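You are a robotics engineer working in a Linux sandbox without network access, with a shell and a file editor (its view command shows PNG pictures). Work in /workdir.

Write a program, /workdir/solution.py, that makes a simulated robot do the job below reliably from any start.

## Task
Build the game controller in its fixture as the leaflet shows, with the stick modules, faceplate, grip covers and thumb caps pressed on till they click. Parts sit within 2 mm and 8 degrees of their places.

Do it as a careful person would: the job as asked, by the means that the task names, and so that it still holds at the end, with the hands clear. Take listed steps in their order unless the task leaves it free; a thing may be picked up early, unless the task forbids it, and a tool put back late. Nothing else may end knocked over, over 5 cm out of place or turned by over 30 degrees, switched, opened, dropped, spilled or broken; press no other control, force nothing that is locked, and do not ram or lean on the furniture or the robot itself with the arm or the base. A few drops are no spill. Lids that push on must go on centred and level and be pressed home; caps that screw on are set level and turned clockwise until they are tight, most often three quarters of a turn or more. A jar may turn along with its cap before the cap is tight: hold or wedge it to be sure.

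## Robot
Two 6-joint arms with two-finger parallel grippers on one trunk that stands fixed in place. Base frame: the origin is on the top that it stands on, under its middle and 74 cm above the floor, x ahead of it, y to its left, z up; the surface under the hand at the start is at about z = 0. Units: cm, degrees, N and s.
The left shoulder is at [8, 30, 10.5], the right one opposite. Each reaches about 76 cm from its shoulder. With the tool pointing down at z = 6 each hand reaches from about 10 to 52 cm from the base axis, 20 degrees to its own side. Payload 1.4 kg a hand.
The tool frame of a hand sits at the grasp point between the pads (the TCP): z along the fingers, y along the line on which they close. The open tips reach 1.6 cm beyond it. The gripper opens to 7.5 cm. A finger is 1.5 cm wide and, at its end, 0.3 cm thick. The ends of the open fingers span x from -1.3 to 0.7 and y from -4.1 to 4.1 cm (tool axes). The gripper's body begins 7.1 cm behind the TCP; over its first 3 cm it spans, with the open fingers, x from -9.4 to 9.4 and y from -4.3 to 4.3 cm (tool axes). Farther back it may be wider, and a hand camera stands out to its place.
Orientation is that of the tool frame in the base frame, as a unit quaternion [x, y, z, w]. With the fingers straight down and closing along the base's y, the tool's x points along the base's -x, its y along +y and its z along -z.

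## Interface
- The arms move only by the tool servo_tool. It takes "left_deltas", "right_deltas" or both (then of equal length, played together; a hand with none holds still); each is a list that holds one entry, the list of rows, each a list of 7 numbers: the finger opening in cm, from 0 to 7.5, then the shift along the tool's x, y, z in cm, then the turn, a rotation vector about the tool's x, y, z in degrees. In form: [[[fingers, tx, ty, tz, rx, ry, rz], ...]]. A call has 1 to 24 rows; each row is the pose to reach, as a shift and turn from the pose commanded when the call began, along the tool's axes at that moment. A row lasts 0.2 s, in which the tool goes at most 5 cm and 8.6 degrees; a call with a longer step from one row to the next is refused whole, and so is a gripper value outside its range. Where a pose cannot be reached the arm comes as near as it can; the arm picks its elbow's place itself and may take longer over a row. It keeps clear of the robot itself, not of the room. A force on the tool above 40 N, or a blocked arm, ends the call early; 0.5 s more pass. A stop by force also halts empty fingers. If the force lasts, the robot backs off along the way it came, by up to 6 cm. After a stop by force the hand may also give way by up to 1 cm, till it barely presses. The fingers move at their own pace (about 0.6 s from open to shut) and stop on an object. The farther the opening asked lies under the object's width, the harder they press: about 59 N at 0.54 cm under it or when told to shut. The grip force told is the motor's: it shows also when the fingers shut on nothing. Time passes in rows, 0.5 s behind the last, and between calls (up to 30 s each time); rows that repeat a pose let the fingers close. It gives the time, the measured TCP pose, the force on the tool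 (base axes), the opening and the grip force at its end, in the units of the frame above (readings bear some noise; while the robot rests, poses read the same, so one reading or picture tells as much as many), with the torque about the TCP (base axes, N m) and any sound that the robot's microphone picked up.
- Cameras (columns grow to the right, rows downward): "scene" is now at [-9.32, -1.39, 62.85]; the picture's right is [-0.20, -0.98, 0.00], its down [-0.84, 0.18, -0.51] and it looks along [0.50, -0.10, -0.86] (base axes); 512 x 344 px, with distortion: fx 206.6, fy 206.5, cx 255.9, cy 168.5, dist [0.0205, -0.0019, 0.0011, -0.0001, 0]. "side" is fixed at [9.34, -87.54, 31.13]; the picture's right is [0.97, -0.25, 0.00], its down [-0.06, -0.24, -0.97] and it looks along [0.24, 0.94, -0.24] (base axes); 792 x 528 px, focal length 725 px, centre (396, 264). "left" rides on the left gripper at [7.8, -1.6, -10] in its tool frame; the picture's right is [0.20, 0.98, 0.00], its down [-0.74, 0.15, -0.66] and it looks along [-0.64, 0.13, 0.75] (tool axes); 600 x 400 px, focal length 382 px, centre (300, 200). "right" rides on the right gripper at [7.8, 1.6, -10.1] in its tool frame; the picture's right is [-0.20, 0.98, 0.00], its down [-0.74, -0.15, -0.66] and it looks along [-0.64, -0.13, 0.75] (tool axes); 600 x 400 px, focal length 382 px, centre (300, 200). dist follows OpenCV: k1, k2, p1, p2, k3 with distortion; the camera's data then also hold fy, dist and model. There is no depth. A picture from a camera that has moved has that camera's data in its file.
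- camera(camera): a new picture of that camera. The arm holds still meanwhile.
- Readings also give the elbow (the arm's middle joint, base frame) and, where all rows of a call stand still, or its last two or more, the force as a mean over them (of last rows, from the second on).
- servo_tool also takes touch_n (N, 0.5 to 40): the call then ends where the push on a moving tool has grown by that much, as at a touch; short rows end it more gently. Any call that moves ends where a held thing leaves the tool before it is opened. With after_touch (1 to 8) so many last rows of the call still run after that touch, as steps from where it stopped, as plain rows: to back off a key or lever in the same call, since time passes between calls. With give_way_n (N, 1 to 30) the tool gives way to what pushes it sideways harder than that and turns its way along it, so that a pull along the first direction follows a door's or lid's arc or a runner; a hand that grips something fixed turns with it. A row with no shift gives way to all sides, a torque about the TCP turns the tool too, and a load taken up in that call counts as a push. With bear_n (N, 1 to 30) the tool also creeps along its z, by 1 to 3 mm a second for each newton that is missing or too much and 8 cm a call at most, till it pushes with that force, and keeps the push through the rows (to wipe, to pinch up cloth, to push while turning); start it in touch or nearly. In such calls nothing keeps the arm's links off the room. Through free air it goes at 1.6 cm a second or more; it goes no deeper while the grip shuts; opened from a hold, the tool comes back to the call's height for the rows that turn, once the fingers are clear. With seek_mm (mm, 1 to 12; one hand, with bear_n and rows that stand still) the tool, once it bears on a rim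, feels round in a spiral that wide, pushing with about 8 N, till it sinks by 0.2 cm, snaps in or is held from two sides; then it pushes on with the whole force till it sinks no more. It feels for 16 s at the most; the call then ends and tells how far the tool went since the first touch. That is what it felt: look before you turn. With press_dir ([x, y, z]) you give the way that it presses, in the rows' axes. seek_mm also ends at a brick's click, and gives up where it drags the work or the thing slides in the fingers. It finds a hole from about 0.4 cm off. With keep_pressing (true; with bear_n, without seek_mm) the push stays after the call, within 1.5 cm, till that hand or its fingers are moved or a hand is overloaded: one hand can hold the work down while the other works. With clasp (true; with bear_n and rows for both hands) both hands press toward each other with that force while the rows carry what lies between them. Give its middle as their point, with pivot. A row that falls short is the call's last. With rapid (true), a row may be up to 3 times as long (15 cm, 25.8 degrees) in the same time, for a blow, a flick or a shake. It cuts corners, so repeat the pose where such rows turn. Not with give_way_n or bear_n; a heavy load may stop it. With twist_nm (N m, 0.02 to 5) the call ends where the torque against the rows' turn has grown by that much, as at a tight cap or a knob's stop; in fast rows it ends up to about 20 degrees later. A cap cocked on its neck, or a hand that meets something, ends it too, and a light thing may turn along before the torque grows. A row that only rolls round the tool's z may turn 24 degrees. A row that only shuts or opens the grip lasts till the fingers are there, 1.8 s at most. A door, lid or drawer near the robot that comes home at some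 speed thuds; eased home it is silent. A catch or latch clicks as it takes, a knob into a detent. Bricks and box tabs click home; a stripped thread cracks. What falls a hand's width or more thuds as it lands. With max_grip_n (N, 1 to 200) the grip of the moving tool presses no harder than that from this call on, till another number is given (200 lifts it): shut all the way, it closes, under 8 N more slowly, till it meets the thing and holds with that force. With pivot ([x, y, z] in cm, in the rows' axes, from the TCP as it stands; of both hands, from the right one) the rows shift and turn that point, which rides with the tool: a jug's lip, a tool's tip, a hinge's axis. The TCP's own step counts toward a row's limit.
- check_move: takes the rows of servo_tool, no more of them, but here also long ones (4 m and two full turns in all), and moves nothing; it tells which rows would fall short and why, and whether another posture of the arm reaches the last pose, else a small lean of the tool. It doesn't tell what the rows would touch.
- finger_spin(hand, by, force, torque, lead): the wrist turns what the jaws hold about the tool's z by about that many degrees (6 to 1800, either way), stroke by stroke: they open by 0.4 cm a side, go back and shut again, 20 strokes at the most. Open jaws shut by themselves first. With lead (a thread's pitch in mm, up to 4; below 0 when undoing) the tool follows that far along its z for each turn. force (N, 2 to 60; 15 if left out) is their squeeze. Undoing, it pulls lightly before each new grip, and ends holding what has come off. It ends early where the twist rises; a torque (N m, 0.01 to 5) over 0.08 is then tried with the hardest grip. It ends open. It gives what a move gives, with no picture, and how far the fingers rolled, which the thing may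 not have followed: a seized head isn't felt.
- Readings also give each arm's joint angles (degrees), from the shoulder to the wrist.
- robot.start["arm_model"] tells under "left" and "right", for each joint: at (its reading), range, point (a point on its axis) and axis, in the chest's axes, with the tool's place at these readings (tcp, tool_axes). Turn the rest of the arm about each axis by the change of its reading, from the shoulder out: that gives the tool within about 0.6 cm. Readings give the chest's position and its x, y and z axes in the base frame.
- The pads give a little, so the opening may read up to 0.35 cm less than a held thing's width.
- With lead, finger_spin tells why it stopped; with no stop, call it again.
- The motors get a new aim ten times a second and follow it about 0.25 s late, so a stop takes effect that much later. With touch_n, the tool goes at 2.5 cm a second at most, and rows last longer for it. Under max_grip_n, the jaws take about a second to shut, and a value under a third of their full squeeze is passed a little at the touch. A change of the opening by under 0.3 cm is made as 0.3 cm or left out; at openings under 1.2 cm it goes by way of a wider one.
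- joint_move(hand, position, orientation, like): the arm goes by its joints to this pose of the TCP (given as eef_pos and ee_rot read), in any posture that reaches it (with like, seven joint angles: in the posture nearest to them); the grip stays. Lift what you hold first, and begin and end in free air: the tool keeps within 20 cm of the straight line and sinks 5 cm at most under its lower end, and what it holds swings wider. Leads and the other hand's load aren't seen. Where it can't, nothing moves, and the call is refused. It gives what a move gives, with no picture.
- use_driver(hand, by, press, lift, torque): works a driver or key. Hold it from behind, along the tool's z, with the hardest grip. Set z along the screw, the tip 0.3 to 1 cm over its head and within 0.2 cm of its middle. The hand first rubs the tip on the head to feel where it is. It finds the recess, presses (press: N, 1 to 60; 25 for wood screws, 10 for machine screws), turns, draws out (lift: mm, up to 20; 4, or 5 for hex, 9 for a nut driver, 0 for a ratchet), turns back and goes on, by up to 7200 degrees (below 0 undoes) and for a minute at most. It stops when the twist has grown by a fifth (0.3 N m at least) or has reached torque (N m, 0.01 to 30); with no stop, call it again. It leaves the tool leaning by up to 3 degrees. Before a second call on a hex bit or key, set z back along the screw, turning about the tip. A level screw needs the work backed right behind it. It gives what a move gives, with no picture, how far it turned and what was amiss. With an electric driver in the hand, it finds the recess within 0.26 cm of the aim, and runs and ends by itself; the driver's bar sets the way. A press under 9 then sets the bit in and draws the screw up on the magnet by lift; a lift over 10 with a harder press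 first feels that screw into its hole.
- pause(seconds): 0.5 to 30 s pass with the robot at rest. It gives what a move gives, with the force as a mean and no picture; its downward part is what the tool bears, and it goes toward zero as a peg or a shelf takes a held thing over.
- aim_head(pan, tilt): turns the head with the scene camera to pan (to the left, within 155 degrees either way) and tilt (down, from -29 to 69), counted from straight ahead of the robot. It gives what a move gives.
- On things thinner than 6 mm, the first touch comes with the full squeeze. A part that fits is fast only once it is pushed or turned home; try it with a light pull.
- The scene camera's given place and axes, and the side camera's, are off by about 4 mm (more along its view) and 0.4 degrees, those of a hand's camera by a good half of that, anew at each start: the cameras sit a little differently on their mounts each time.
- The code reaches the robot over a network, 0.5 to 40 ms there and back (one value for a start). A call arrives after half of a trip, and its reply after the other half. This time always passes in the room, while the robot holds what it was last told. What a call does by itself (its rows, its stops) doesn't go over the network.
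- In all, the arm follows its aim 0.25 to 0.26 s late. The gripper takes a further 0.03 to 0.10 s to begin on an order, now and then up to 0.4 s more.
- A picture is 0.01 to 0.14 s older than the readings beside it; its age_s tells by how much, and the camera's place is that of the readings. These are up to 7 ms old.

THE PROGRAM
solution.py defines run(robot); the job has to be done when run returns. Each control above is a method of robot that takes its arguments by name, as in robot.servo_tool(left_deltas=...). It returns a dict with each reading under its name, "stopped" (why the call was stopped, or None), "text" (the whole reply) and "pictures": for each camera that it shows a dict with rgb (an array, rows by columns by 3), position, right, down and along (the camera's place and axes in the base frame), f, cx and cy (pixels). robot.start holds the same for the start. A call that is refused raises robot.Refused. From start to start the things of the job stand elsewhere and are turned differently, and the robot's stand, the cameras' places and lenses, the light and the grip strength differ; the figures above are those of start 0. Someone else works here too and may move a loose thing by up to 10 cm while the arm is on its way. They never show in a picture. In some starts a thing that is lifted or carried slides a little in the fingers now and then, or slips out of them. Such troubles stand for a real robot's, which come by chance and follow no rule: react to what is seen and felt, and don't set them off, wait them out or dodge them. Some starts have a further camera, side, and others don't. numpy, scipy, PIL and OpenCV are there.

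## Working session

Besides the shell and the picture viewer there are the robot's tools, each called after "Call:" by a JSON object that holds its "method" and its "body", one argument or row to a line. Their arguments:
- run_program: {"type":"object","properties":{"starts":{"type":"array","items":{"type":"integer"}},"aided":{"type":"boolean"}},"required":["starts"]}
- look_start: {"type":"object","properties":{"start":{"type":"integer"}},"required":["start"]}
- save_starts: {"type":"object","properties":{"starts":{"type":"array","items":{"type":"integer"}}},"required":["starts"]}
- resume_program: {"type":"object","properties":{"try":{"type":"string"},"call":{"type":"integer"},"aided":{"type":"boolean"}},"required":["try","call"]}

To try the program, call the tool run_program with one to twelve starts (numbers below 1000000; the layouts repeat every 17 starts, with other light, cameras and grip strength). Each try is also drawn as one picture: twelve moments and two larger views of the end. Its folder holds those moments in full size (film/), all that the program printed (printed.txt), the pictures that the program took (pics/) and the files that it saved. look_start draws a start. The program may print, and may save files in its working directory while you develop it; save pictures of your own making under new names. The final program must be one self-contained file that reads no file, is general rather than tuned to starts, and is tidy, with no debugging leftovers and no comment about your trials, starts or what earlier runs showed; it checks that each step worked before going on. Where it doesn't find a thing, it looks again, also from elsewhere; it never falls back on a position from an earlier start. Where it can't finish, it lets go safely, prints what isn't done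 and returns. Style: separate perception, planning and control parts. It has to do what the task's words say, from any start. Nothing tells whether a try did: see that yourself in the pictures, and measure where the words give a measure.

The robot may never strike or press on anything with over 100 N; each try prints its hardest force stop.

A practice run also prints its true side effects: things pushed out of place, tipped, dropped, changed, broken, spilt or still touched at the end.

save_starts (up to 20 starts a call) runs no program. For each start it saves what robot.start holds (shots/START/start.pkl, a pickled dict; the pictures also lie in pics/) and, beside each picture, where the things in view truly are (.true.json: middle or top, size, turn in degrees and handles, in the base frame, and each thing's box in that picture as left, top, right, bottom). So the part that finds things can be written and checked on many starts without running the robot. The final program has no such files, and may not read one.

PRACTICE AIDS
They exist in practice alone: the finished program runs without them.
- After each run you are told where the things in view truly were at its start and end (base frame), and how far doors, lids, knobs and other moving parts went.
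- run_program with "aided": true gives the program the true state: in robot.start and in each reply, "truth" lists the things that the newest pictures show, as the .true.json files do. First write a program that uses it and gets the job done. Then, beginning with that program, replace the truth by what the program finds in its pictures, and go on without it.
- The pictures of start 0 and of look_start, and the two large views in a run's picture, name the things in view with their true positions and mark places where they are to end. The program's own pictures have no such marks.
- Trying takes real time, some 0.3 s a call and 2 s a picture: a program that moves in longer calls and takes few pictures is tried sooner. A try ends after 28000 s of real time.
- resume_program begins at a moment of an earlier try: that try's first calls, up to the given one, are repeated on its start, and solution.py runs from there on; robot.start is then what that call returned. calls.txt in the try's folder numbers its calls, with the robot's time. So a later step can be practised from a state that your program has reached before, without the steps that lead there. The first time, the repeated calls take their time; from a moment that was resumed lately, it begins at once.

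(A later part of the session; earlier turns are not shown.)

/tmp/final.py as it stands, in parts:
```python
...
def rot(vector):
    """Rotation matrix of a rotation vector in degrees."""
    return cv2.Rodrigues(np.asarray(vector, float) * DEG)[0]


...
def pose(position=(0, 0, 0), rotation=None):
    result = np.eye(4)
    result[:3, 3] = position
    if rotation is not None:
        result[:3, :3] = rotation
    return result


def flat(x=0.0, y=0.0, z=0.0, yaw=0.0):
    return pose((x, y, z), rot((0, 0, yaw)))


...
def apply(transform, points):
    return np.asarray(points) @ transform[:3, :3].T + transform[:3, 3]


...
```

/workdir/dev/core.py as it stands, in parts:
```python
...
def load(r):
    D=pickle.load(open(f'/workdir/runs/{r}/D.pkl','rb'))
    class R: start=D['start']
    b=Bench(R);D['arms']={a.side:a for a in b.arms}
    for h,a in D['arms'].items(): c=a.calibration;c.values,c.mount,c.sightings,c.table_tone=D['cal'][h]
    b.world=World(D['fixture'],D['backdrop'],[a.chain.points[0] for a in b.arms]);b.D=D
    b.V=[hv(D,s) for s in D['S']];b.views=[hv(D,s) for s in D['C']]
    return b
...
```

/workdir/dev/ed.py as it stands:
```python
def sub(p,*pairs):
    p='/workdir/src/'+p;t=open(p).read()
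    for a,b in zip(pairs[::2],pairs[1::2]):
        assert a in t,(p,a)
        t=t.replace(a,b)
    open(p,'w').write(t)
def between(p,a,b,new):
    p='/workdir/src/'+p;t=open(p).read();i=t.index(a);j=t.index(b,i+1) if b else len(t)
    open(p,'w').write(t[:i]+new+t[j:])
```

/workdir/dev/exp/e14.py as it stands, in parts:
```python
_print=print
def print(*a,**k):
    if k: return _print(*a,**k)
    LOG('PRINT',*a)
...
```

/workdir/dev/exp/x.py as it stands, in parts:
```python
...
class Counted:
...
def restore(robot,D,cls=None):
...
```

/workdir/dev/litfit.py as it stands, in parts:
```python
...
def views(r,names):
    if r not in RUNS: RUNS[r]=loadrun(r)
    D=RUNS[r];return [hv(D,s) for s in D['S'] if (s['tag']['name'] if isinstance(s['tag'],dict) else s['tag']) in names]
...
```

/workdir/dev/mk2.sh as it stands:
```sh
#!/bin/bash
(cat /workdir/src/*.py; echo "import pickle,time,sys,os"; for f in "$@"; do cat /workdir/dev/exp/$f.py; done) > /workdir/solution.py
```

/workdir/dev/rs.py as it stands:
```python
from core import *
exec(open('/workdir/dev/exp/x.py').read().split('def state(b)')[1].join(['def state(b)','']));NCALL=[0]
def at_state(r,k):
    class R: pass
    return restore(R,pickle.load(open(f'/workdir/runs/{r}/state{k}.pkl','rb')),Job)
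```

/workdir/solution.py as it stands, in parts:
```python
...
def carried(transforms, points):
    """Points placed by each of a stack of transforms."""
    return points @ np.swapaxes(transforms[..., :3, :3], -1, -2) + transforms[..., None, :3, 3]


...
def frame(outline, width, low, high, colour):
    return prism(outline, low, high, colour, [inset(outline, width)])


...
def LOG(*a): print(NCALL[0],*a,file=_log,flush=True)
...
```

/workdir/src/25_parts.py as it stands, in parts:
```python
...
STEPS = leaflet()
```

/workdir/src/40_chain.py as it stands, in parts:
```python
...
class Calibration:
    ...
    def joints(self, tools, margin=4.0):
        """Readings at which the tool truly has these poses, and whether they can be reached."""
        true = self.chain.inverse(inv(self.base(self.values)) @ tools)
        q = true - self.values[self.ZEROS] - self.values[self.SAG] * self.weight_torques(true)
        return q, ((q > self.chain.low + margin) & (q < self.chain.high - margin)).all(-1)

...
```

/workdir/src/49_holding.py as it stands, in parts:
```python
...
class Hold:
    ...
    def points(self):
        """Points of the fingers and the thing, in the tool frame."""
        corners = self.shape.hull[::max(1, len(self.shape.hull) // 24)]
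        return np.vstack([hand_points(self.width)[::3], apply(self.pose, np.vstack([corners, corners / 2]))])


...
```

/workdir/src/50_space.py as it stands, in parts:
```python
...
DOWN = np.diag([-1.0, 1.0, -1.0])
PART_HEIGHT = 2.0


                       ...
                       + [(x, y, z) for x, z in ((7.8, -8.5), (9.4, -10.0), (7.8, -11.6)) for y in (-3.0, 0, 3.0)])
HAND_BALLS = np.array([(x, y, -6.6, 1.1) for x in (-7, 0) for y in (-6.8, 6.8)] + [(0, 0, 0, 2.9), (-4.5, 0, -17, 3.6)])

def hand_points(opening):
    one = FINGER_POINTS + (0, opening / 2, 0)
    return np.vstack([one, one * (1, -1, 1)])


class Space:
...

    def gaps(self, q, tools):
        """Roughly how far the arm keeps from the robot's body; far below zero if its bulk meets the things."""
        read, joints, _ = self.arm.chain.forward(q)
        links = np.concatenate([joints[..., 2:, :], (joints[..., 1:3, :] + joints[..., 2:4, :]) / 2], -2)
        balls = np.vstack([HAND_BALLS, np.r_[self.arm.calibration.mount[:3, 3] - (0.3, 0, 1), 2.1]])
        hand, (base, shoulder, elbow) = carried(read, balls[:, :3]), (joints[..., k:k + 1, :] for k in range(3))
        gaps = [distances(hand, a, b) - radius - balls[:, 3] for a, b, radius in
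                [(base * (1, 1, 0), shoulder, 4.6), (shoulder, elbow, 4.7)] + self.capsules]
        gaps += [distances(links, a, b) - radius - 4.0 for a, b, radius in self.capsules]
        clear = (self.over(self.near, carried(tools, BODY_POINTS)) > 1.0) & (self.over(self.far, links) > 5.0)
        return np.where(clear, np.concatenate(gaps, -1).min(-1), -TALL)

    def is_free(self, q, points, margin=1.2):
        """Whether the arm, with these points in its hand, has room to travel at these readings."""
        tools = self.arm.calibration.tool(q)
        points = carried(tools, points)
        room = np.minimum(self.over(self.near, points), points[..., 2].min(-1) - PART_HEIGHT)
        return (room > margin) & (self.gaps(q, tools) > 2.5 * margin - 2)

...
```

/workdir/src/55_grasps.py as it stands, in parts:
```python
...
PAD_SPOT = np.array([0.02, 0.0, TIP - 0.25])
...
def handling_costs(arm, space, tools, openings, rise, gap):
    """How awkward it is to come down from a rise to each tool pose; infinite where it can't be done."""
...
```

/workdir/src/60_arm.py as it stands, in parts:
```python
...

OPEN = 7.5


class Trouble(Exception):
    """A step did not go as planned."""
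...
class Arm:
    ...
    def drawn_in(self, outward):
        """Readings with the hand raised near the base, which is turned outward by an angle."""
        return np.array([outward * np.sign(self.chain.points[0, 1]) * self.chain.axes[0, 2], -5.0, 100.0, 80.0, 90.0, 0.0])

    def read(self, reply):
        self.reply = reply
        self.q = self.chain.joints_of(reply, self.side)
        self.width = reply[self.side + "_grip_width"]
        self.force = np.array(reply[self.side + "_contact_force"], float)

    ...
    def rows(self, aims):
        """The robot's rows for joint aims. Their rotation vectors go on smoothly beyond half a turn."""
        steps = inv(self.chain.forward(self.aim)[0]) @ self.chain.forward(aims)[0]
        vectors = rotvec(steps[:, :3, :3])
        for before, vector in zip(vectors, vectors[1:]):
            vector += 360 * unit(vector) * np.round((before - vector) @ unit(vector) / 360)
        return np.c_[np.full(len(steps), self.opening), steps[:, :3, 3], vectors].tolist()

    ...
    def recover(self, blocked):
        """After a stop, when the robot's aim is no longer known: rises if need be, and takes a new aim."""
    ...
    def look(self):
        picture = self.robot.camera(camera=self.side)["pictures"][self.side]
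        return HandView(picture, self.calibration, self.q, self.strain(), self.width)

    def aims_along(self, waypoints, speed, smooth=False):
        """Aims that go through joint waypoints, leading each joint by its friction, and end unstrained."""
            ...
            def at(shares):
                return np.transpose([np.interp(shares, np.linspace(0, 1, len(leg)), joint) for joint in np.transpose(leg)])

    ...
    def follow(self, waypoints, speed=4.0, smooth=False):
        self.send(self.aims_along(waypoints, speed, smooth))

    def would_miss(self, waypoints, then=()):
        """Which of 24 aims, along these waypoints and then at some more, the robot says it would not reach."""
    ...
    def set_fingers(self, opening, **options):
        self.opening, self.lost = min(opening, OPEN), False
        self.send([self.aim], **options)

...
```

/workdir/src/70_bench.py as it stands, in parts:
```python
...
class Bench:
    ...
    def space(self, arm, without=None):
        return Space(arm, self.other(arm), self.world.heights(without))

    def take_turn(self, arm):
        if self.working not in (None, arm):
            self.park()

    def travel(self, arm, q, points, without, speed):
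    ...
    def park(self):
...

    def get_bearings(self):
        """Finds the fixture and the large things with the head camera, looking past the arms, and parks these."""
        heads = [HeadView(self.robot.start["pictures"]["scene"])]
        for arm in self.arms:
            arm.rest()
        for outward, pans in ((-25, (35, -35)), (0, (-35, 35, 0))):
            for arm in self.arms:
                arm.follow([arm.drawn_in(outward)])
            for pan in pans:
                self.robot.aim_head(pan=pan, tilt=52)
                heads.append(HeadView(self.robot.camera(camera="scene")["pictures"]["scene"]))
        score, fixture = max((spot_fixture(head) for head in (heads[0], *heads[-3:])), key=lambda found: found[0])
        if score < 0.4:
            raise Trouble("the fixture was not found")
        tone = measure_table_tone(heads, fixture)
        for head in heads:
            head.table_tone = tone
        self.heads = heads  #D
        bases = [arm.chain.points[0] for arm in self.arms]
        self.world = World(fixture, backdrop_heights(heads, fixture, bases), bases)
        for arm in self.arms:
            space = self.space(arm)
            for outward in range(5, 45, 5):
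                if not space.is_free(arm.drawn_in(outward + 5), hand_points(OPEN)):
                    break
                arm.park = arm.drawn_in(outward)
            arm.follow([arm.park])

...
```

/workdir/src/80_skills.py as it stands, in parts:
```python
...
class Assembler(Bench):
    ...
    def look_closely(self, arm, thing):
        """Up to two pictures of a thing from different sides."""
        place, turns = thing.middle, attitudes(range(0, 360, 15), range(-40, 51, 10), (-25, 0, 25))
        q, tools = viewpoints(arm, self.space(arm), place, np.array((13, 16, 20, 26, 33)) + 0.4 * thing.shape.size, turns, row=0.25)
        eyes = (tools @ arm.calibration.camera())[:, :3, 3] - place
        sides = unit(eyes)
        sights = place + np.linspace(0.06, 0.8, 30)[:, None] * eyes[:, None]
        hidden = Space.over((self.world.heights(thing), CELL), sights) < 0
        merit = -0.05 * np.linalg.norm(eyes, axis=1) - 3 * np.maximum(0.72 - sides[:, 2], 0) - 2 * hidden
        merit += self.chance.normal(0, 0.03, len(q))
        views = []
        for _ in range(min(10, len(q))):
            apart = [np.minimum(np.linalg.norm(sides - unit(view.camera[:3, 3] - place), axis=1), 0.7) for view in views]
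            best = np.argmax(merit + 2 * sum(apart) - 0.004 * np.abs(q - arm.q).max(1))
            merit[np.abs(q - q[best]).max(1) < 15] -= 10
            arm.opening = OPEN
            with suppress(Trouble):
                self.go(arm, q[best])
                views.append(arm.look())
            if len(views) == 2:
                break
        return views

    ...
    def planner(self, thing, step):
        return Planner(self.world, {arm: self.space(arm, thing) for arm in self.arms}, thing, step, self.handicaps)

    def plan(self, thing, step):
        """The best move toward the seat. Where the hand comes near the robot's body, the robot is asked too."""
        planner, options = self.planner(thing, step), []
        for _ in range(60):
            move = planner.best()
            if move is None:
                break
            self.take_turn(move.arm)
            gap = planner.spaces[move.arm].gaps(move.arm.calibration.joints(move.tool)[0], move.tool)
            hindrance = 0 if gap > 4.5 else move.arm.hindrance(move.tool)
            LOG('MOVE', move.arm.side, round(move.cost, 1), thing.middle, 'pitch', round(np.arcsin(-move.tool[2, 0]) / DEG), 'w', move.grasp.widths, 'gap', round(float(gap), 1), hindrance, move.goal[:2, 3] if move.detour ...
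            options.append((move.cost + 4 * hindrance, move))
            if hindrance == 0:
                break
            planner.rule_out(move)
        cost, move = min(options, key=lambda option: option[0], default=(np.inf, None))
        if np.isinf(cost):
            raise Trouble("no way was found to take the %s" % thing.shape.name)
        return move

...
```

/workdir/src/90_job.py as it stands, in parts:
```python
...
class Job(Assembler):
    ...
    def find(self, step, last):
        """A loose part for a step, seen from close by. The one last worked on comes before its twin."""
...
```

Call:
{"method": "resume_program", "body": {
  "try": "027_start50",
  "call": 1291
}}

```text
start 50: the program ran to its end; ended at 1555 s after 146 calls; force stops 0; side effects: none; picture: runs/028_start50/film.png
truly, at the start (base frame, cm): battery pack middle [30.7, 13.8, 0.9], turned -56.0 degrees; main circuit board middle [41.0, 11.9, 1.8], turned -91.0 degrees; rumble motor middle [19.6, 25.5, 0.7], turned 169.0 degrees; shoulder button middle [49.2, -5.9, 0.8], turned 150.0 degrees; rumble motor middle [10.1, 15.8, 0.7], turned -73.0 degrees; shoulder button middle [37.5, 26.8, 0.8], turned 59.0 degrees; yellow face button middle [22.6, -21.1, 0.9], turned 22.0 degrees; red face button middle [19.8, -8.9, 0.9], turned -162.0 degrees; blue face button middle [47.2, -20.1, 0.9], turned -143.0 degrees; green face button middle [20.4, -45.5, 0.9], turned -46.0 degrees; direction pad middle [12.6, -23.2, 1.0], turned -130.0 degrees; centre button middle [17.3, -26.6, 0.8], turned -148.0 degrees; white faceplate middle [40.9, -34.2, 1.5], turned -90.0 degrees; orange stick module middle [19.2, 13.3, 1.1], turned -78.0 degrees; orange thumb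 cap middle [18.5, -23.2, 0.9], turned 8.0 degrees; left grip cover middle [43.3, 29.4, 1.0], turned 120.0 degrees
truly, at the end (base frame, cm): battery pack middle [32.7, -11.0, 2.0], turned -91.0 degrees; main circuit board middle [32.9, -11.1, 3.0], turned -91.0 degrees; rumble motor middle [28.6, -17.5, 2.9], turned -91.0 degrees; shoulder button middle [36.1, -15.1, 2.8], turned -91.0 degrees; rumble motor middle [28.8, -4.5, 2.9], turned -91.0 degrees; shoulder button middle [36.3, -7.2, 2.8], turned -91.0 degrees; yellow face button middle [34.5, -16.4, 4.4], turned -159.0 degrees; red face button middle [33.3, -17.6, 4.4], turned -150.0 degrees; blue face button middle [32.1, -16.4, 4.4], turned -61.0 degrees; green face button middle [33.3, -15.2, 4.4], turned -19.0 degrees; direction pad middle [12.6, -23.2, 1.0], turned -130.0 degrees; centre button middle [34.6, -11.1, 4.3], turned 89.0 degrees; white faceplate middle [33.3, -11.1, 3.8], turned -91.0 degrees; orange stick module middle [32.1, -9.1, 3.8], turned -91.0 degrees; orange thumb cap middle [18.5, -23.2, 0.9], turned 8.0 degrees; left grip cover middle [28.5, -4.8, 3.7], turned -91.0 degrees
16 the direction pad could not be seated
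560 179 MB
```

```bash
cd /workdir/runs/028_start50; grep -v trim log.txt | cut -c1-170 | awk '!/MOVE/ || ++n%6==0' | head -70
```

```text
1291 ===== 16 direction pad
1292   >> right hand would fall short: row 21, 22, 23, 24 (row 21: the arm would meet the robot's body; short by 0.4 cm and 2.0 degrees; no clear posture reaches the last
1292 would miss [21, 22, 23, 24]
1292 TROUBLE the right arm has no free way
1293   >> right hand would fall short: row 21, 22, 23, 24 (row 21: the arm would meet the robot's body; short by 0.7 cm and 1.0 degrees; no clear posture reaches the last
1293 would miss [21, 22, 23, 24]
1293 TROUBLE the right arm has no free way
1299 inspect 0.79 [-0.01  0.02  0.01] 0.0
1300   >> right hand would fall short: row 13, 14, 15, 16, 18, 19, 20, 21, 22, 24 (row 13: the arm would meet the robot's body; short by 1.6 cm and 4.0 degrees; no clear 
1301   >> right hand would fall short: row 13, 14, 15, 16, 18, 19, 20, 21, 22, 24 (row 13: the arm would meet the robot's body; short by 1.5 cm and 5.0 degrees; no clear 
1304   >> left hand would fall short: row 13, 14, 16, 17, 19, 20, 21, 22, 23, 24 (row 13: the arm would meet the other arm; short by 1.5 cm and 2.0 degrees; no clear post
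1305   >> left hand would fall short: row 14, 15, 16, 17, 19, 20, 21, 22, 23, 24 (row 14: the arm would meet the robot's body; short by 0.8 cm and 1.0 degrees; no clear p
1305 TROUBLE no way was found to take the direction pad
1305 MISHAP 
1305 PRINT Starting again on the direction pad: no way was found to take the direction pad
1311 inspect 0.79 [-0.01  0.02 -0.01] 0.1
1312   >> right hand would fall short: row 13, 14, 15, 16, 18, 19, 20, 21, 22, 24 (row 13: the arm would meet the robot's body; short by 1.6 cm and 4.0 degrees; no clear 
1315   >> left hand would fall short: row 13, 14, 16, 17, 19, 20, 21, 22, 23, 24 (row 13: the arm would meet the other arm; short by 1.5 cm and 2.0 degrees; no clear post
1315 MOVE left 14.4 [ 13.   -23.39   1.33] pitch 30 w 2.54 gap -0.2 inf 
1316   >> right hand would fall short: row 13, 14, 15, 16, 18, 19, 20, 21, 22, 24 (row 13: the arm would meet the robot's body; short by 0.9 cm and 3.0 degrees; no clear 
1317   >> left hand would fall short: row 14, 15, 16, 17, 19, 20, 21, 22, 23, 24 (row 14: the arm would meet the robot's body; short by 0.8 cm and 1.0 degrees; no clear p
1317 TROUBLE no way was found to take the direction pad
1317 MISHAP 
1317 PRINT Starting again on the direction pad: no way was found to take the direction pad
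1323 inspect 0.77 [-0.04  0.03  0.01] 0.1
1324   >> right hand would fall short: row 12, 13, 14, 15, 16, 18, 19, 20, 21, 22, 24 (row 12: the arm would meet the robot's body; short by 0.3 cm and 1.0 degrees; no cl
1325   >> right hand would fall short: row 13, 14, 15, 16, 18, 19, 20, 21, 22, 24 (row 13: the arm would meet the robot's body; short by 1.4 cm and 4.0 degrees; no clear 
1328   >> left hand would fall short: row 13, 14, 16, 17, 19, 20, 21, 22, 23, 24 (row 13: the arm would meet the other arm; short by 1.5 cm and 2.0 degrees; no clear post
1329   >> left hand would fall short: row 14, 15, 16, 17, 19, 20, 21, 22, 23, 24 (row 14: the arm would meet the robot's body; short by 0.8 cm and 1.0 degrees; no clear p
1329 MOVE left 17.5 [ 12.96 -23.36   1.34] pitch 40 w 2.54 gap 0.1 inf [19.75 -6.25]
1329 TROUBLE no way was found to take the direction pad
1329 MISHAP 
1329 PRINT Starting again on the direction pad: no way was found to take the direction pad
1335 inspect 0.76 [-0.03  0.01 -0.02] 0.0
1336   >> right hand would fall short: row 12, 13, 14, 15, 16, 18, 19, 20, 21, 22, 24 (row 12: the arm would meet the robot's body; short by 0.3 cm and 1.0 degrees; no cl
1337   >> right hand would fall short: row 13, 14, 15, 16, 18, 19, 20, 21, 22, 24 (row 13: the arm would meet the robot's body; short by 1.5 cm and 5.0 degrees; no clear 
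1340   >> left hand would fall short: row 13, 14, 16, 17, 19, 20, 21, 22, 23, 24 (row 13: the arm would meet the other arm; short by 1.5 cm and 2.0 degrees; no clear post
1341   >> left hand would fall short: row 14, 15, 16, 17, 19, 20, 21, 22, 23, 24 (row 14: the arm would meet the robot's body; short by 0.8 cm and 1.0 degrees; no clear p
1341 TROUBLE no way was found to take the direction pad
1341 MISHAP 
1341 PRINT Starting again on the direction pad: no way was found to take the direction pad
1347 inspect 0.78 [ 0.03 -0.04  0.01] 0.0
1348   >> right hand would fall short: row 12, 13, 14, 15, 16, 18, 19, 20, 21, 22, 24 (row 12: the arm would meet the robot's body; short by 0.3 cm and 1.0 degrees; no cl
1351   >> left hand would fall short: row 13, 14, 16, 17, 19, 20, 21, 22, 23, 24 (row 13: the arm would meet the other arm; short by 1.5 cm and 2.0 degrees; no clear post
1351 MOVE left 14.4 [ 12.96 -23.38   1.33] pitch 30 w 2.54 gap -0.3 inf 
1352   >> right hand would fall short: row 13, 14, 15, 16, 18, 19, 20, 21, 22, 24 (row 13: the arm would meet the robot's body; short by 0.9 cm and 3.0 degrees; no clear 
1353   >> left hand would fall short: row 14, 15, 16, 17, 19, 20, 21, 22, 23, 24 (row 14: the arm would meet the robot's body; short by 0.8 cm and 1.0 degrees; no clear p
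1353 TROUBLE no way was found to take the direction pad
1353 MISHAP 
1353 PRINT Starting again on the direction pad: no way was found to take the direction pad
1359 inspect 0.76 [ 0.    0.03 -0.01] 0.1
1360   >> right hand would fall short: row 12, 13, 14, 15, 16, 18, 19, 20, 21, 22, 24 (row 12: the arm would meet the robot's body; short by 0.3 cm and 1.0 degrees; no cl
1363   >> left hand would fall short: row 13, 14, 16, 17, 19, 20, 21, 22, 23, 24 (row 13: the arm would meet the other arm; short by 1.5 cm and 2.0 degrees; no clear post
1364   >> right hand would fall short: row 13, 14, 15, 16, 18, 19, 20, 21, 22, 24 (row 13: the arm would meet the robot's body; short by 0.9 cm and 3.0 degrees; no clear 
1365   >> left hand would fall short: row 14, 15, 16, 17, 19, 20, 21, 22, 23, 24 (row 14: the arm would meet the robot's body; short by 0.9 cm and 1.0 degrees; no clear p
1365 MOVE left 17.5 [ 12.96 -23.36   1.32] pitch 40 w 2.54 gap 0.1 inf [19.75 -6.25]
1365 TROUBLE no way was found to take the direction pad
1365 MISHAP 
1365 PRINT Starting again on the direction pad: no way was found to take the direction pad
1371 inspect 0.77 [0.02 0.   0.02] 0.1
1372   >> right hand would fall short: row 13, 14, 15, 16, 18, 19, 20, 21, 22, 24 (row 13: the arm would meet the robot's body; short by 1.6 cm and 4.0 degrees; no clear 
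1373   >> right hand would fall short: row 13, 14, 15, 16, 18, 19, 20, 21, 22, 24 (row 13: the arm would meet the robot's body; short by 1.4 cm and 4.0 degrees; no clear 
1376   >> left hand would fall short: row 13, 14, 16, 17, 19, 20, 21, 22, 23, 24 (row 13: the arm would meet the other arm; short by 1.5 cm and 2.0 degrees; no clear post
1377   >> left hand would fall short: row 14, 15, 16, 17, 19, 20, 21, 22, 23, 24 (row 14: the arm would meet the robot's body; short by 0.8 cm and 1.0 degrees; no clear p
1377 TROUBLE no way was found to take the direction pad
1377 MISHAP 
1377 PRINT Starting again on the direction pad: no way was found to take the direction pad
1383 inspect 0.78 [-0.03 -0.01  0.  ] 0.1
1384   >> right hand would fall short: row 12, 13, 14, 15, 16, 18, 19, 20, 21, 22, 24 (row 12: the arm would meet the robot's body; short by 0.3 cm and 1.0 degrees; no cl
1385   >> right hand would fall short: row 13, 14, 15, 16, 18, 19, 20, 21, 22, 24 (row 13: the arm would meet the robot's body; short by 1.5 cm and 5.0 degrees; no clear 
```

```bash
cd /workdir/dev; cat > _a.py <<'E'
from rs import *
b=at_state('027_start50',16);st=STEPS[16]
th=next(t for t in b.world.loose if t.shape is st.shape)
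p=b.planner(th,st);print(th.middle)
for a in b.arms:
    sp=p.spaces[a];print(a.side,a.park)
    for yaw in range(4):
        for pitch in range(-60,61,10):
            turn=(th.at@flat(yaw=90*yaw))[:3,:3]@rot((0,-pitch,0))@DOWN
            tool=pose(apply(th.at,(0,0,1.6)),turn)@pose(-PAD_SPOT)
            q,ok=a.calibration.joints(tool,5.0);q2,ok2=a.calibration.joints(flat(z=3)@tool,5.0)
            g=sp.gaps(q,tool),sp.gaps(q2,flat(z=3)@tool)
            c=handling_costs(a,sp,tool[None],3.7,3.0,.12)[0]
            if ok and g[0]>-3: print('  ',yaw,pitch,tool[:2,0].round(1),q.round(),ok2,np.round(g,1),round(c,1))
E
python3 _a.py
```

```text
[ 13.026 -23.43    1.324]
left [-10.  -5. 100.  80.  90.   0.]
   2 30 [0.6 0.7] [ 80.  49.  55.  50.  66. -48.] True [-0.3 -0.2] 8.4
   2 40 [0.5 0.6] [ 78.  42.  71.  34.  58. -47.] True [0.1 0.2] 10.2
right [-40.  -5. 100.  80.  90.   0.]
   0 -40 [-0.5 -0.6] [ 47.  20. 127.  75.  90.  -4.] True [0.4 0.2] 8.2
   0 -30 [-0.6 -0.7] [ 47.   9. 132.  70.  90.  -5.] True [-0.7 -0.5] 6.4
   0 -20 [-0.6 -0.7] [ 46.  -2. 137.  67.  89.  -5.] True [-2.  -1.4] inf
   1 -40 [ 0.6 -0.5] [105.   3. 146.  66. 110. -31.] True [-2.6 -3.1] inf
   1 20 [ 0.7 -0.6] [  32.  -37.  151.   74.   69. -111.] True [-2.5 -2.4] inf
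   3 -40 [-0.6  0.5] [ -9.   8. 142.  67.  69.  23.] True [-0.8 -1.3] inf
   3 -30 [-0.7  0.6] [ -6.  -4. 145.  66.  72.  29.] True [-1.9 -2.1] inf
```

```bash
cd /workdir/runs/028_start50; sed -n 1,40p log.txt | grep -A1 "fall short" | grep -v "^--" | cut -c1-330 | sed -n 5,16p; grep MOVE log.txt | head -12
```

```text
1300   >> right hand would fall short: row 13, 14, 15, 16, 18, 19, 20, 21, 22, 24 (row 13: the arm would meet the robot's body; short by 1.6 cm and 4.0 degrees; no clear posture reaches the last pose from here)
1300 MOVE right 11.4 [ 13.02 -23.41   1.33] pitch -30 w 2.54 gap -0.7 inf [15.25  8.75]
1301   >> right hand would fall short: row 13, 14, 15, 16, 18, 19, 20, 21, 22, 24 (row 13: the arm would meet the robot's body; short by 1.5 cm and 5.0 degrees; no clear posture reaches the last pose from here)
1301 MOVE right 14.0 [ 13.02 -23.41   1.33] pitch -40 w 2.54 gap 0.4 inf [15.25  8.75]
1304   >> left hand would fall short: row 13, 14, 16, 17, 19, 20, 21, 22, 23, 24 (row 13: the arm would meet the other arm; short by 1.5 cm and 2.0 degrees; no clear posture reaches the last pose from here)
1304 MOVE left 14.4 [ 13.02 -23.41   1.33] pitch 30 w 2.54 gap -0.2 inf 
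1305   >> left hand would fall short: row 14, 15, 16, 17, 19, 20, 21, 22, 23, 24 (row 14: the arm would meet the robot's body; short by 0.8 cm and 1.0 degrees; no clear posture reaches the last pose from here)
1305 MOVE left 17.5 [ 13.02 -23.41   1.33] pitch 40 w 2.54 gap 0.1 inf [19.75 -6.25]
1312   >> right hand would fall short: row 13, 14, 15, 16, 18, 19, 20, 21, 22, 24 (row 13: the arm would meet the robot's body; short by 1.6 cm and 4.0 degrees; no clear posture reaches the last pose from here)
1312 MOVE right 11.4 [ 13.   -23.39   1.33] pitch -30 w 2.54 gap -0.7 inf [15.25  8.75]
1315   >> left hand would fall short: row 13, 14, 16, 17, 19, 20, 21, 22, 23, 24 (row 13: the arm would meet the other arm; short by 1.5 cm and 2.0 degrees; no clear posture reaches the last pose from here)
1315 MOVE left 14.4 [ 13.   -23.39   1.33] pitch 30 w 2.54 gap -0.2 inf 
1300 MOVE right 11.4 [ 13.02 -23.41   1.33] pitch -30 w 2.54 gap -0.7 inf [15.25  8.75]
1301 MOVE right 14.0 [ 13.02 -23.41   1.33] pitch -40 w 2.54 gap 0.4 inf [15.25  8.75]
1304 MOVE left 14.4 [ 13.02 -23.41   1.33] pitch 30 w 2.54 gap -0.2 inf 
1305 MOVE left 17.5 [ 13.02 -23.41   1.33] pitch 40 w 2.54 gap 0.1 inf [19.75 -6.25]
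1312 MOVE right 11.4 [ 13.   -23.39   1.33] pitch -30 w 2.54 gap -0.7 inf [15.25  8.75]
1315 MOVE left 14.4 [ 13.   -23.39   1.33] pitch 30 w 2.54 gap -0.2 inf 
1316 MOVE right 14.5 [ 13.   -23.39   1.33] pitch -40 w 2.54 gap 0.4 inf [15.25  8.75]
1317 MOVE left 17.5 [ 13.   -23.39   1.33] pitch 40 w 2.54 gap 0.1 inf [19.75 -6.25]
1324 MOVE right 11.4 [ 12.96 -23.36   1.34] pitch -30 w 2.54 gap -0.7 inf [15.25  8.75]
1325 MOVE right 14.0 [ 12.96 -23.36   1.34] pitch -40 w 2.54 gap 0.4 inf [15.25  8.75]
1328 MOVE left 14.4 [ 12.96 -23.36   1.34] pitch 30 w 2.54 gap -0.2 inf 
1329 MOVE left 17.5 [ 12.96 -23.36   1.34] pitch 40 w 2.54 gap 0.1 inf [19.75 -6.25]
```

```bash
cd /workdir/dev; cat > exp/e15.py <<'E'
def run(robot):
    robot=Counted(robot)
    b=restore(robot,pickle.load(open('/workdir/runs/027_start50/state16.pkl','rb')),Job);st=STEPS[16]
    th=next(t for t in b.world.loose if t.shape is st.shape)
    def probe(a,yaw,pitch):
        sp=b.space(a,th)
        turn=(th.at@flat(yaw=yaw))[:3,:3]@rot((0,-pitch,0))@DOWN
        tool=pose(apply(th.at,(0,0,1.6)),turn)@pose(-PAD_SPOT)
        q,ok=a.calibration.joints(tool,5.0)
        if not ok: return
        g=sp.gaps(q,tool)
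        if g<-3.2: return
        aims=a.aims_along([np.r_[q[0],a.park[1:5],q[5]],q+(0,-8,0,0,0,0),q],2.0);aims=np.vstack([aims[np.linspace(0,len(aims)-2,12).astype(int)[1:]],q])
        t=robot.r.check_move(**{a.side+'_deltas':[a.rows(aims)]})['text']
        _print(a.side,a.opening,round(a.width,1),yaw,pitch,round(float(g),1),[l[l.find('row'):][:130] for l in t.split('\n') if 'short' in l])
    a=b.arms[1];b.take_turn(a);b.working=a;b.park()
    for op,real in((7.5,0),(3.3,0),(3.3,1)):
        a.opening=op
        if real: a.set_fingers(op)
        for yaw,pitch in((0,-40),(270,-40),(270,-30),(90,20),(90,-40)): probe(a,yaw,pitch)
    for yaw in(290,310,330,20,45,70):
        for pitch in(-40,-30,-15): probe(a,yaw,pitch)
    a=b.arms[0];a.set_fingers(3.3)
    for yaw in(135,160,180,200,225):
        for pitch in(30,40,50): probe(a,yaw,pitch)
E
./mk2.sh x e15
```

```text
(no output)
```

Call:
{"method": "resume_program", "body": {
  "try": "027_start50",
  "call": 1291
}}

```text
start 50: the program crashed; ended at 1434 s after 3 calls; force stops 0; side effects: none; picture: runs/029_start50/film.png
truly, at the start (base frame, cm): battery pack middle [30.7, 13.8, 0.9], turned -56.0 degrees; main circuit board middle [41.0, 11.9, 1.8], turned -91.0 degrees; rumble motor middle [19.6, 25.5, 0.7], turned 169.0 degrees; shoulder button middle [49.2, -5.9, 0.8], turned 150.0 degrees; rumble motor middle [10.1, 15.8, 0.7], turned -73.0 degrees; shoulder button middle [37.5, 26.8, 0.8], turned 59.0 degrees; yellow face button middle [22.6, -21.1, 0.9], turned 22.0 degrees; red face button middle [19.8, -8.9, 0.9], turned -162.0 degrees; blue face button middle [47.2, -20.1, 0.9], turned -143.0 degrees; green face button middle [20.4, -45.5, 0.9], turned -46.0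 degrees; direction pad middle [12.6, -23.2, 1.0], turned -130.0 degrees; centre button middle [17.3, -26.6, 0.8], turned -148.0 degrees; white faceplate middle [40.9, -34.2, 1.5], turned -90.0 degrees; orange stick module middle [19.2, 13.3, 1.1], turned -78.0 degrees; orange thumb cap middle [18.5, -23.2, 0.9], turned 8.0 degrees; left grip cover middle [43.3, 29.4, 1.0], turned 120.0 degrees
truly, at the end (base frame, cm): main circuit board middle [32.9, -11.1, 3.0], turned -91.0 degrees; direction pad middle [12.6, -23.2, 1.0], turned -130.0 degrees; centre button middle [34.6, -11.1, 4.3], turned 89.0 degrees; white faceplate middle [33.3, -11.1, 3.8], turned -91.0 degrees; orange stick module middle [32.1, -9.1, 3.8], turned -91.0 degrees; orange thumb cap middle [18.5, -23.2, 0.9], turned 8.0 degrees; left grip cover middle [28.5, -4.8, 3.7], turned -91.0 degrees; purple stick module middle [32.1, -13.3, 3.8], turned -92.0 degrees; purple thumb cap middle [21.0, -1.6, 0.9], turned 6.0 degrees; right grip cover middle [28.3, -17.2, 3.7], turned -91.0 degrees; large arcade button middle [26.8, -55.4, 1.8], turned -90.0 degrees; large arcade button middle [32.4, -55.4, 1.8], turned -90.0 degrees; shaft sleeve middle [26.8, -61.6, 2.2], turned 90.0 degrees; kitting tray middle [34.5, -34.2, 0.4], turned -90.0 degrees; large arcade button middle [38.0, -55.4, 1.8], turned -90.0 degrees; dust washer middle [32.4, -61.6, 1.3], turned 90.0 degrees
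Traceback (most recent call last):
  File "solution.py", line 2790, in run
    for yaw,pitch in((0,-40),(270,-40),(270,-30),(90,20),(90,-40)): probe(a,yaw,pitch)
                                                                    ~~~~~^^^^^^^^^^^^^
  File "solution.py", line 2785, in probe
    _print(a.side,a.opening,round(a.width,1),yaw,pitch,round(float(g),1),[l[l.find('row'):][:130] for l in t.split('\n') if 'short' in l])
    ^^^^^^
NameError: name '_print' is not defined. Did you mean: 'print'?
```

```bash
cd /workdir/dev; sed -i 's/_print/print/' exp/e15.py; ./mk2.sh x e15
```

```text
(no output)
```

Call:
{"method": "resume_program", "body": {
  "try": "027_start50",
  "call": 1291
}}

```text
start 50: the program ran to its end; ended at 1442 s after 44 calls; force stops 0; side effects: none; picture: runs/030_start50/film.png
truly, at the start (base frame, cm): battery pack middle [30.7, 13.8, 0.9], turned -56.0 degrees; main circuit board middle [41.0, 11.9, 1.8], turned -91.0 degrees; rumble motor middle [19.6, 25.5, 0.7], turned 169.0 degrees; shoulder button middle [49.2, -5.9, 0.8], turned 150.0 degrees; rumble motor middle [10.1, 15.8, 0.7], turned -73.0 degrees; shoulder button middle [37.5, 26.8, 0.8], turned 59.0 degrees; yellow face button middle [22.6, -21.1, 0.9], turned 22.0 degrees; red face button middle [19.8, -8.9, 0.9], turned -162.0 degrees; blue face button middle [47.2, -20.1, 0.9], turned -143.0 degrees; green face button middle [20.4, -45.5, 0.9], turned -46.0 degrees; direction pad middle [12.6, -23.2, 1.0], turned -130.0 degrees; centre button middle [17.3, -26.6, 0.8], turned -148.0 degrees; white faceplate middle [40.9, -34.2, 1.5], turned -90.0 degrees; orange stick module middle [19.2, 13.3, 1.1], turned -78.0 degrees; orange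 thumb cap middle [18.5, -23.2, 0.9], turned 8.0 degrees; left grip cover middle [43.3, 29.4, 1.0], turned 120.0 degrees
truly, at the end (base frame, cm): main circuit board middle [32.9, -11.1, 3.0], turned -91.0 degrees; direction pad middle [12.6, -23.2, 1.0], turned -130.0 degrees; centre button middle [34.6, -11.1, 4.3], turned 89.0 degrees; white faceplate middle [33.3, -11.1, 3.8], turned -91.0 degrees; orange stick module middle [32.1, -9.1, 3.8], turned -91.0 degrees; orange thumb cap middle [18.5, -23.2, 0.9], turned 8.0 degrees; left grip cover middle [28.5, -4.8, 3.7], turned -91.0 degrees; purple stick module middle [32.1, -13.3, 3.8], turned -92.0 degrees; purple thumb cap middle [21.0, -1.6, 0.9], turned 6.0 degrees; right grip cover middle [28.3, -17.2, 3.7], turned -91.0 degrees; large arcade button middle [26.8, -55.4, 1.8], turned -90.0 degrees; large arcade button middle [32.4, -55.4, 1.8], turned -90.0 degrees; shaft sleeve middle [26.8, -61.6, 2.2], turned 90.0 degrees; kitting tray middle [34.5, -34.2, 0.4], turned -90.0 degrees; large arcade button middle [38.0, -55.4, 1.8], turned -90.0 degrees; dust washer middle [32.4, -61.6, 1.3], turned 90.0 degrees
 would meet the robot's body; short by 2.0 cm and 1.0 degrees; no clear posture reaches the last "]
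right 3.3 3.3 45 -40 0.0 ["row 10, 11, 12 (row 10: the arm would meet the robot's body; short by 0.5 cm and 1.0 degrees; no clear posture reaches the last po"]
right 3.3 3.3 45 -30 -0.5 ["row 10, 11, 12 (row 10: the arm would meet the robot's body; short by 0.7 cm and 1.0 degrees; no clear posture reaches the last po"]
right 3.3 3.3 45 -15 -0.9 ["row 10, 11, 12 (row 10: the arm would meet the robot's body; short by 1.7 cm and 3.0 degrees; no clear posture reaches the last po"]
right 3.3 3.3 70 -40 0.2 ["row 10, 11, 12 (row 10: the arm would meet the robot's body; short by 3.5 cm and 8.0 degrees; no clear posture reaches the last po"]
right 3.3 3.3 70 -30 -1.0 ["row 10, 11, 12 (row 10: the arm would meet the robot's body; short by 3.3 cm and 8.0 degrees; no clear posture reaches the last po"]
right 3.3 3.3 70 -15 -2.8 ["row 10, 11, 12 (row 10: the arm would meet the robot's body; short by 2.5 cm and 3.0 degrees; no clear posture reaches the last po"]
left 3.3 3.2 160 30 -1.1 ['row 9, 10, 11, 12 (row 9: the arm would meet the other arm; short by 0.6 cm and 1.0 degrees; no clear posture reaches the last pos']
left 3.3 3.2 180 30 -0.3 ['row 10, 11, 12 (row 10: the arm would meet the other arm; short by 2.7 cm and 1.0 degrees; no clear posture reaches the last pose ']
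left 3.3 3.2 180 40 0.1 ['row 10, 11, 12 (row 10: the arm would meet the other arm; short by 1.5 cm and 1.0 degrees; no clear posture reaches the last pose ']
left 3.3 3.2 200 30 -0.2 ['row 10, 11, 12 (row 10: the arm would meet the other arm; short by 1.0 cm and 0.0 degrees; no clear posture reaches the last pose ']
left 3.3 3.2 200 40 0.1 ['row 10, 11, 12 (row 10: the arm would meet the other arm; short by 2.0 cm and 1.0 degrees; no clear posture reaches the last pose ']
left 3.3 3.2 200 50 0.4 ['row 10, 11, 12 (row 10: the arm would meet the other arm; short by 1.3 cm and 1.0 degrees; no clear posture reaches the last pose ']
left 3.3 3.2 225 30 -0.7 ['row 10, 11, 12 (row 10: the arm would meet the other arm; short by 3.1 cm and 1.0 degrees; no clear posture reaches the last pose ']
left 3.3 3.2 225 40 -0.1 ['row 10, 11, 12 (row 10: the arm would meet the other arm; short by 1.0 cm and 0.0 degrees; no clear posture reaches the last pose ']
left 3.3 3.2 225 50 0.2 ['row 11, 12 (row 11: the arm would meet the other arm; short by 5.6 cm and 6.0 degrees; no clear posture reaches the last pose from']
```

```bash
cd /workdir/runs/030_start50; sed "s/; no clear.*//; s/the arm would meet//" printed.txt | cut -c1-150
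```

```text
right 7.5 7.5 0 -40 0.4 ["row 10, 11, 12 (row 10:  the robot's body; short by 1.2 cm and 4.0 degrees
right 7.5 7.5 270 -40 -0.8 ["row 10, 11 (row 10:  the robot's body; short by 0.7 cm and 5.0 degrees; another posture of the arm reaches the l"]
right 7.5 7.5 270 -30 -1.9 ["row 9, 10, 11, 12 (row 9:  the robot's body; short by 1.8 cm and 2.0 degrees
right 7.5 7.5 90 20 -2.5 ["row 10, 11, 12 (row 10:  the robot's body; short by 5.0 cm and 4.0 degrees
right 7.5 7.5 90 -40 -2.6 ["row 7, 8, 9, 10, 11, 12 (row 7:  the robot's body; short by 1.8 cm and 6.0 degrees
right 3.3 7.5 0 -40 0.4 ["row 10, 11, 12 (row 10:  the robot's body; short by 1.2 cm and 4.0 degrees
right 3.3 7.5 270 -40 -0.8 ["row 10, 11 (row 10:  the robot's body; short by 0.7 cm and 5.0 degrees; another posture of the arm reaches the l"]
right 3.3 7.5 270 -30 -1.9 ["row 9, 10, 11, 12 (row 9:  the robot's body; short by 1.8 cm and 2.0 degrees
right 3.3 7.5 90 20 -2.5 ["row 10, 11, 12 (row 10:  the robot's body; short by 5.0 cm and 4.0 degrees
right 3.3 7.5 90 -40 -2.6 ["row 7, 8, 9, 10, 11, 12 (row 7:  the robot's body; short by 1.8 cm and 6.0 degrees
right 3.3 3.3 0 -40 0.4 []
right 3.3 3.3 270 -40 -0.8 []
right 3.3 3.3 270 -30 -1.9 []
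right 3.3 3.3 90 20 -2.5 ["row 10, 11, 12 (row 10:  the robot's body; short by 2.6 cm and 2.0 degrees
right 3.3 3.3 90 -40 -2.6 ["row 7, 8, 9, 10, 11, 12 (row 7:  the robot's body; short by 1.8 cm and 6.0 degrees
right 3.3 3.3 290 -40 1.8 []
right 3.3 3.3 290 -30 0.8 []
right 3.3 3.3 290 -15 -1.1 []
right 3.3 3.3 310 -30 1.4 []
right 3.3 3.3 310 -15 0.9 []
right 3.3 3.3 330 -30 0.4 []
right 3.3 3.3 330 -15 -0.9 []
right 3.3 3.3 20 -40 0.1 []
right 3.3 3.3 20 -30 -0.9 ["row 10, 11, 12 (row 10:  the robot's body; short by 0.4 cm and 1.0 degrees
right 3.3 3.3 20 -15 -2.6 ["row 9, 10, 11, 12 (row 9:  the robot's body; short by 2.0 cm and 1.0 degrees
right 3.3 3.3 45 -40 0.0 ["row 10, 11, 12 (row 10:  the robot's body; short by 0.5 cm and 1.0 degrees
right 3.3 3.3 45 -30 -0.5 ["row 10, 11, 12 (row 10:  the robot's body; short by 0.7 cm and 1.0 degrees
right 3.3 3.3 45 -15 -0.9 ["row 10, 11, 12 (row 10:  the robot's body; short by 1.7 cm and 3.0 degrees
right 3.3 3.3 70 -40 0.2 ["row 10, 11, 12 (row 10:  the robot's body; short by 3.5 cm and 8.0 degrees
right 3.3 3.3 70 -30 -1.0 ["row 10, 11, 12 (row 10:  the robot's body; short by 3.3 cm and 8.0 degrees
right 3.3 3.3 70 -15 -2.8 ["row 10, 11, 12 (row 10:  the robot's body; short by 2.5 cm and 3.0 degrees
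left 3.3 3.2 160 30 -1.1 ['row 9, 10, 11, 12 (row 9:  the other arm; short by 0.6 cm and 1.0 degrees
left 3.3 3.2 180 30 -0.3 ['row 10, 11, 12 (row 10:  the other arm; short by 2.7 cm and 1.0 degrees
left 3.3 3.2 180 40 0.1 ['row 10, 11, 12 (row 10:  the other arm; short by 1.5 cm and 1.0 degrees
left 3.3 3.2 200 30 -0.2 ['row 10, 11, 12 (row 10:  the other arm; short by 1.0 cm and 0.0 degrees
left 3.3 3.2 200 40 0.1 ['row 10, 11, 12 (row 10:  the other arm; short by 2.0 cm and 1.0 degrees
left 3.3 3.2 200 50 0.4 ['row 10, 11, 12 (row 10:  the other arm; short by 1.3 cm and 1.0 degrees
left 3.3 3.2 225 30 -0.7 ['row 10, 11, 12 (row 10:  the other arm; short by 3.1 cm and 1.0 degrees
left 3.3 3.2 225 40 -0.1 ['row 10, 11, 12 (row 10:  the other arm; short by 1.0 cm and 0.0 degrees
left 3.3 3.2 225 50 0.2 ['row 11, 12 (row 11:  the other arm; short by 5.6 cm and 6.0 degrees
```

```bash
cd /workdir/dev; grep -n "hand_points\|is_free\|\.gaps(\|\.go(\|routes(\|\.opening\|travel(" ../src/*.py | cut -c1-170
```

```text
../src/49_holding.py:79:        return np.vstack([hand_points(self.width)[::3], apply(self.pose, np.vstack([corners, corners / 2]))])
../src/50_space.py:24:def hand_points(opening):
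../src/50_space.py:59:    def is_free(self, q, points, margin=1.2):
../src/50_space.py:64:        return (room > margin) & (self.gaps(q, tools) > 2.5 * margin - 2)
../src/50_space.py:66:    def routes(self, goal, points):
../src/50_space.py:94:            free = self.is_free(path, points, np.minimum(from_ends / 4, 1.5))
../src/50_space.py:114:    free = space.is_free(q, hand_points(7.5)[::3])
../src/55_grasps.py:48:        gaps[left] = np.minimum(gaps[left], space.gaps(q, flat(z=height) @ tools[left]))
../src/55_grasps.py:50:    points = carried(tools[left], hand_points(0))
../src/55_grasps.py:97:        self.cost, self.arm, self.place, self.grasp, self.opening = cost, arm, place, grasp, opening
../src/60_arm.py:34:        self.opening, self.lost, self.clicks = OPEN, False, 0
../src/60_arm.py:72:        return np.c_[np.full(len(steps), self.opening), steps[:, :3, 3], vectors].tolist()
../src/60_arm.py:96:            rows = [[self.opening, *(up * height), 0.0, 0.0, 0.0] for height in (1.0, 2.0, 3.0, 3.0)]
../src/60_arm.py:151:        self.opening, self.lost = min(opening, OPEN), False
../src/70_bench.py:24:    def travel(self, arm, q, points, without, speed):
../src/70_bench.py:25:        for way in islice(self.space(arm, without).routes(q, points), 5):
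../src/70_bench.py:35:    def go(self, arm, q, points=hand_points(OPEN)[::3], without=None, speed=4.0):
../src/70_bench.py:38:        self.travel(arm, q, points, without, speed)
../src/70_bench.py:43:            arm.opening = OPEN
../src/70_bench.py:45:                self.travel(arm, arm.park, hand_points(OPEN)[::3], None, 5.0)
../src/70_bench.py:75:                if not space.is_free(arm.drawn_in(outward + 5), hand_points(OPEN)):
../src/70_bench.py:97:            arm.opening = (OPEN, 4.5, 1.5)[len(views) % 3]
../src/70_bench.py:99:                self.go(arm, tried[-1])
../src/70_bench.py:123:            arm.opening = OPEN
../src/70_bench.py:125:                self.go(arm, q)
../src/80_skills.py:44:            arm.opening = OPEN
../src/80_skills.py:46:                self.go(arm, q[best])
../src/80_skills.py:93:            gap = planner.spaces[move.arm].gaps(move.arm.calibration.joints(move.tool)[0], move.tool)
../src/80_skills.py:109:        arm.opening = min(move.opening + 1.0, OPEN)
../src/80_skills.py:110:        self.go(arm, arm.calibration.joints(flat(z=rise) @ move.tool)[0], hand_points(arm.opening)[::3])
../src/80_skills.py:119:                arm.set_fingers(move.opening)
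../src/80_skills.py:141:        self.go(arm, q, hold.points(), hold.thing, 3.0)
../src/80_skills.py:232:            arm.opening = 3.0
../src/80_skills.py:233:            self.go(arm, arm.calibration.joints(flat(z=2.0) @ tool)[0], hand_points(arm.opening)[::3])
../src/80_skills.py:275:                arm.set_fingers(max(arm.opening, arm.width + 0.5))
```

```bash
cd /workdir/dev; cat > /tmp/e.py <<'E'
from ed import *
sub('49_holding.py','''        """Points of the fingers and the thing, in the tool frame."""''','''        """Points of the thing, in the tool frame."""''',
"return np.vstack([hand_points(self.width)[::3], apply(self.pose, np.vstack([corners, corners / 2]))])","return apply(self.pose, np.vstack([corners, corners / 2]))")
sub('60_arm.py',"OPEN = 7.5\n\n","")
sub('50_space.py',"PART_HEIGHT = 2.0\n","PART_HEIGHT, OPEN = 2.0, 7.5\n",
"for y in (-6.8, 6.8)]","for y in (-3.05, 3.05)]",
"    def gaps(self, q, tools):","    def gaps(self, q, tools, openings):",
"""        hand, (base, shoulder, elbow) = carried(read, balls[:, :3]), (joints[..., k:k + 1, :] for k in range(3))
""","""        apart = np.multiply.outer(openings, np.r_[np.sign(HAND_BALLS[:, 1]), 0] / 2)
        hand = carried(read, balls[:, :3]) + apart[..., None] * read[..., None, :3, 1]
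        base, shoulder, elbow = (joints[..., k:k + 1, :] for k in range(3))
""",
'''    def is_free(self, q, points, margin=1.2):
        """Whether the arm, with these points in its hand, has room to travel at these readings."""
        tools = self.arm.calibration.tool(q)
        points = carried(tools, points)
''','''    def is_free(self, q, opening=OPEN, load=(), margin=1.2):
        """Whether the arm, with the points of a load in its hand, has room to travel at these readings."""
        tools = self.arm.calibration.tool(q)
        points = carried(tools, np.vstack([hand_points(opening)[::3], *load]))
''',"self.gaps(q, tools) > 2.5","self.gaps(q, tools, opening) > 2.5",
"def routes(self, goal, points):","def routes(self, goal, load):",
"self.is_free(path, points, np.minimum","self.is_free(path, arm.width, load, np.minimum",
"space.is_free(q, hand_points(7.5)[::3])","space.is_free(q)")
sub('55_grasps.py',"space.gaps(q, flat(z=height) @ tools[left]))","space.gaps(q, flat(z=height) @ tools[left], openings[left] + height / 3))")
between('70_bench.py',"    def travel(","    def get_bearings",'''    def travel(self, arm, q, opening, hold=None, speed=4.0):
        """Goes to these readings. The fingers get narrower before that, but wider only after it."""
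        if opening < arm.opening:
            arm.set_fingers(opening)
        for way in islice(self.space(arm, hold and hold.thing).routes(q, hold.points() if hold else ()), 5):
            missed = arm.would_miss(way)
            if not missed:
                self.working = arm
                arm.follow(way, speed)
                if opening > arm.opening:
                    arm.set_fingers(opening)
                return
            LOG('would miss', missed)  #D
            if 24 in missed:
                break
        raise Trouble("the %s arm has no free way" % arm.side)

    def go(self, arm, q, opening=OPEN):
        self.take_turn(arm)
        self.travel(arm, q, opening)

    def park(self):
        arm = self.working
        for _ in range(3):
            try:
                self.travel(arm, arm.park, OPEN, speed=5.0)
                self.working = None
                return
            except Trouble:
                arm.recover(True)
        raise Trouble("the %s arm can't be parked" % arm.side)

''')
sub('70_bench.py',"space.is_free(arm.drawn_in(outward + 5), hand_points(OPEN))","space.is_free(arm.drawn_in(outward + 5))",
"""            arm.opening = (OPEN, 4.5, 1.5)[len(views) % 3]
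            try:
                self.go(arm, tried[-1])
""","""            try:
                self.go(arm, tried[-1], (OPEN, 4.5, 1.5)[len(views) % 3])
""",
"""            arm.opening = OPEN
            try:
                self.go(arm, q)
            except Trouble:
                continue
            views.append(arm.look())
""","""            with suppress(Trouble):
                self.go(arm, q)
                views.append(arm.look())
""")
sub('80_skills.py',"""            arm.opening = OPEN
            with suppress""","""            with suppress""",
"""            self.take_turn(move.arm)
            gap = planner.spaces[move.arm].gaps(move.arm.calibration.joints(move.tool)[0], move.tool)
            hindrance = 0 if gap > 4.5 else move.arm.hindrance(move.tool)
""","""            arm = move.arm
            self.take_turn(arm)
            arm.set_fingers(move.opening + 1.0)
            gap = planner.spaces[arm].gaps(arm.calibration.joints(move.tool)[0], move.tool, arm.opening)
            hindrance = 0 if gap > 4.5 else arm.hindrance(move.tool)
""",
"""        arm.opening = min(move.opening + 1.0, OPEN)
        self.go(arm, arm.calibration.joints(flat(z=rise) @ move.tool)[0], hand_points(arm.opening)[::3])
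""","""        self.go(arm, arm.calibration.joints(flat(z=rise) @ move.tool)[0], min(move.opening + 1.0, OPEN))
""",
"self.go(arm, q, hold.points(), hold.thing, 3.0)","self.travel(arm, q, arm.opening, hold, 3.0)",
"""            arm.opening = 3.0
            self.go(arm, arm.calibration.joints(flat(z=2.0) @ tool)[0], hand_points(arm.opening)[::3])
""","""            self.go(arm, arm.calibration.joints(flat(z=2.0) @ tool)[0], 3.0)
""")
E
PYTHONPATH=. python3 /tmp/e.py; ./mk2.sh x e14; sed -i "s/    #RESUME/    RESUME=('027_start50',16)/" ../solution.py; head -20 ../src/60_arm.py
```

```text
# =====================================================================================
# Control, part 1: moving one soft arm whose joints stick and slip
# =====================================================================================


class Trouble(Exception):
    """A step did not go as planned."""


def short_rows(reply):
    """The numbers of the rows that a reply tells to be out of reach."""
    listed = re.search(r"row ([\d, ]+)\(row", reply["text"])
    return [int(number) for number in listed[1].split(",")] if listed else []


class Arm:
    """Commands are made in joint space, where friction can be allowed for joint by joint."""

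    DRAG = np.array([0.52, 1.17, 0.92, 0.67, 0.72, 0.66])
    BREAKAWAY = np.array([0.85, 1.85, 1.45, 0.9, 0.9, 0.8])
```

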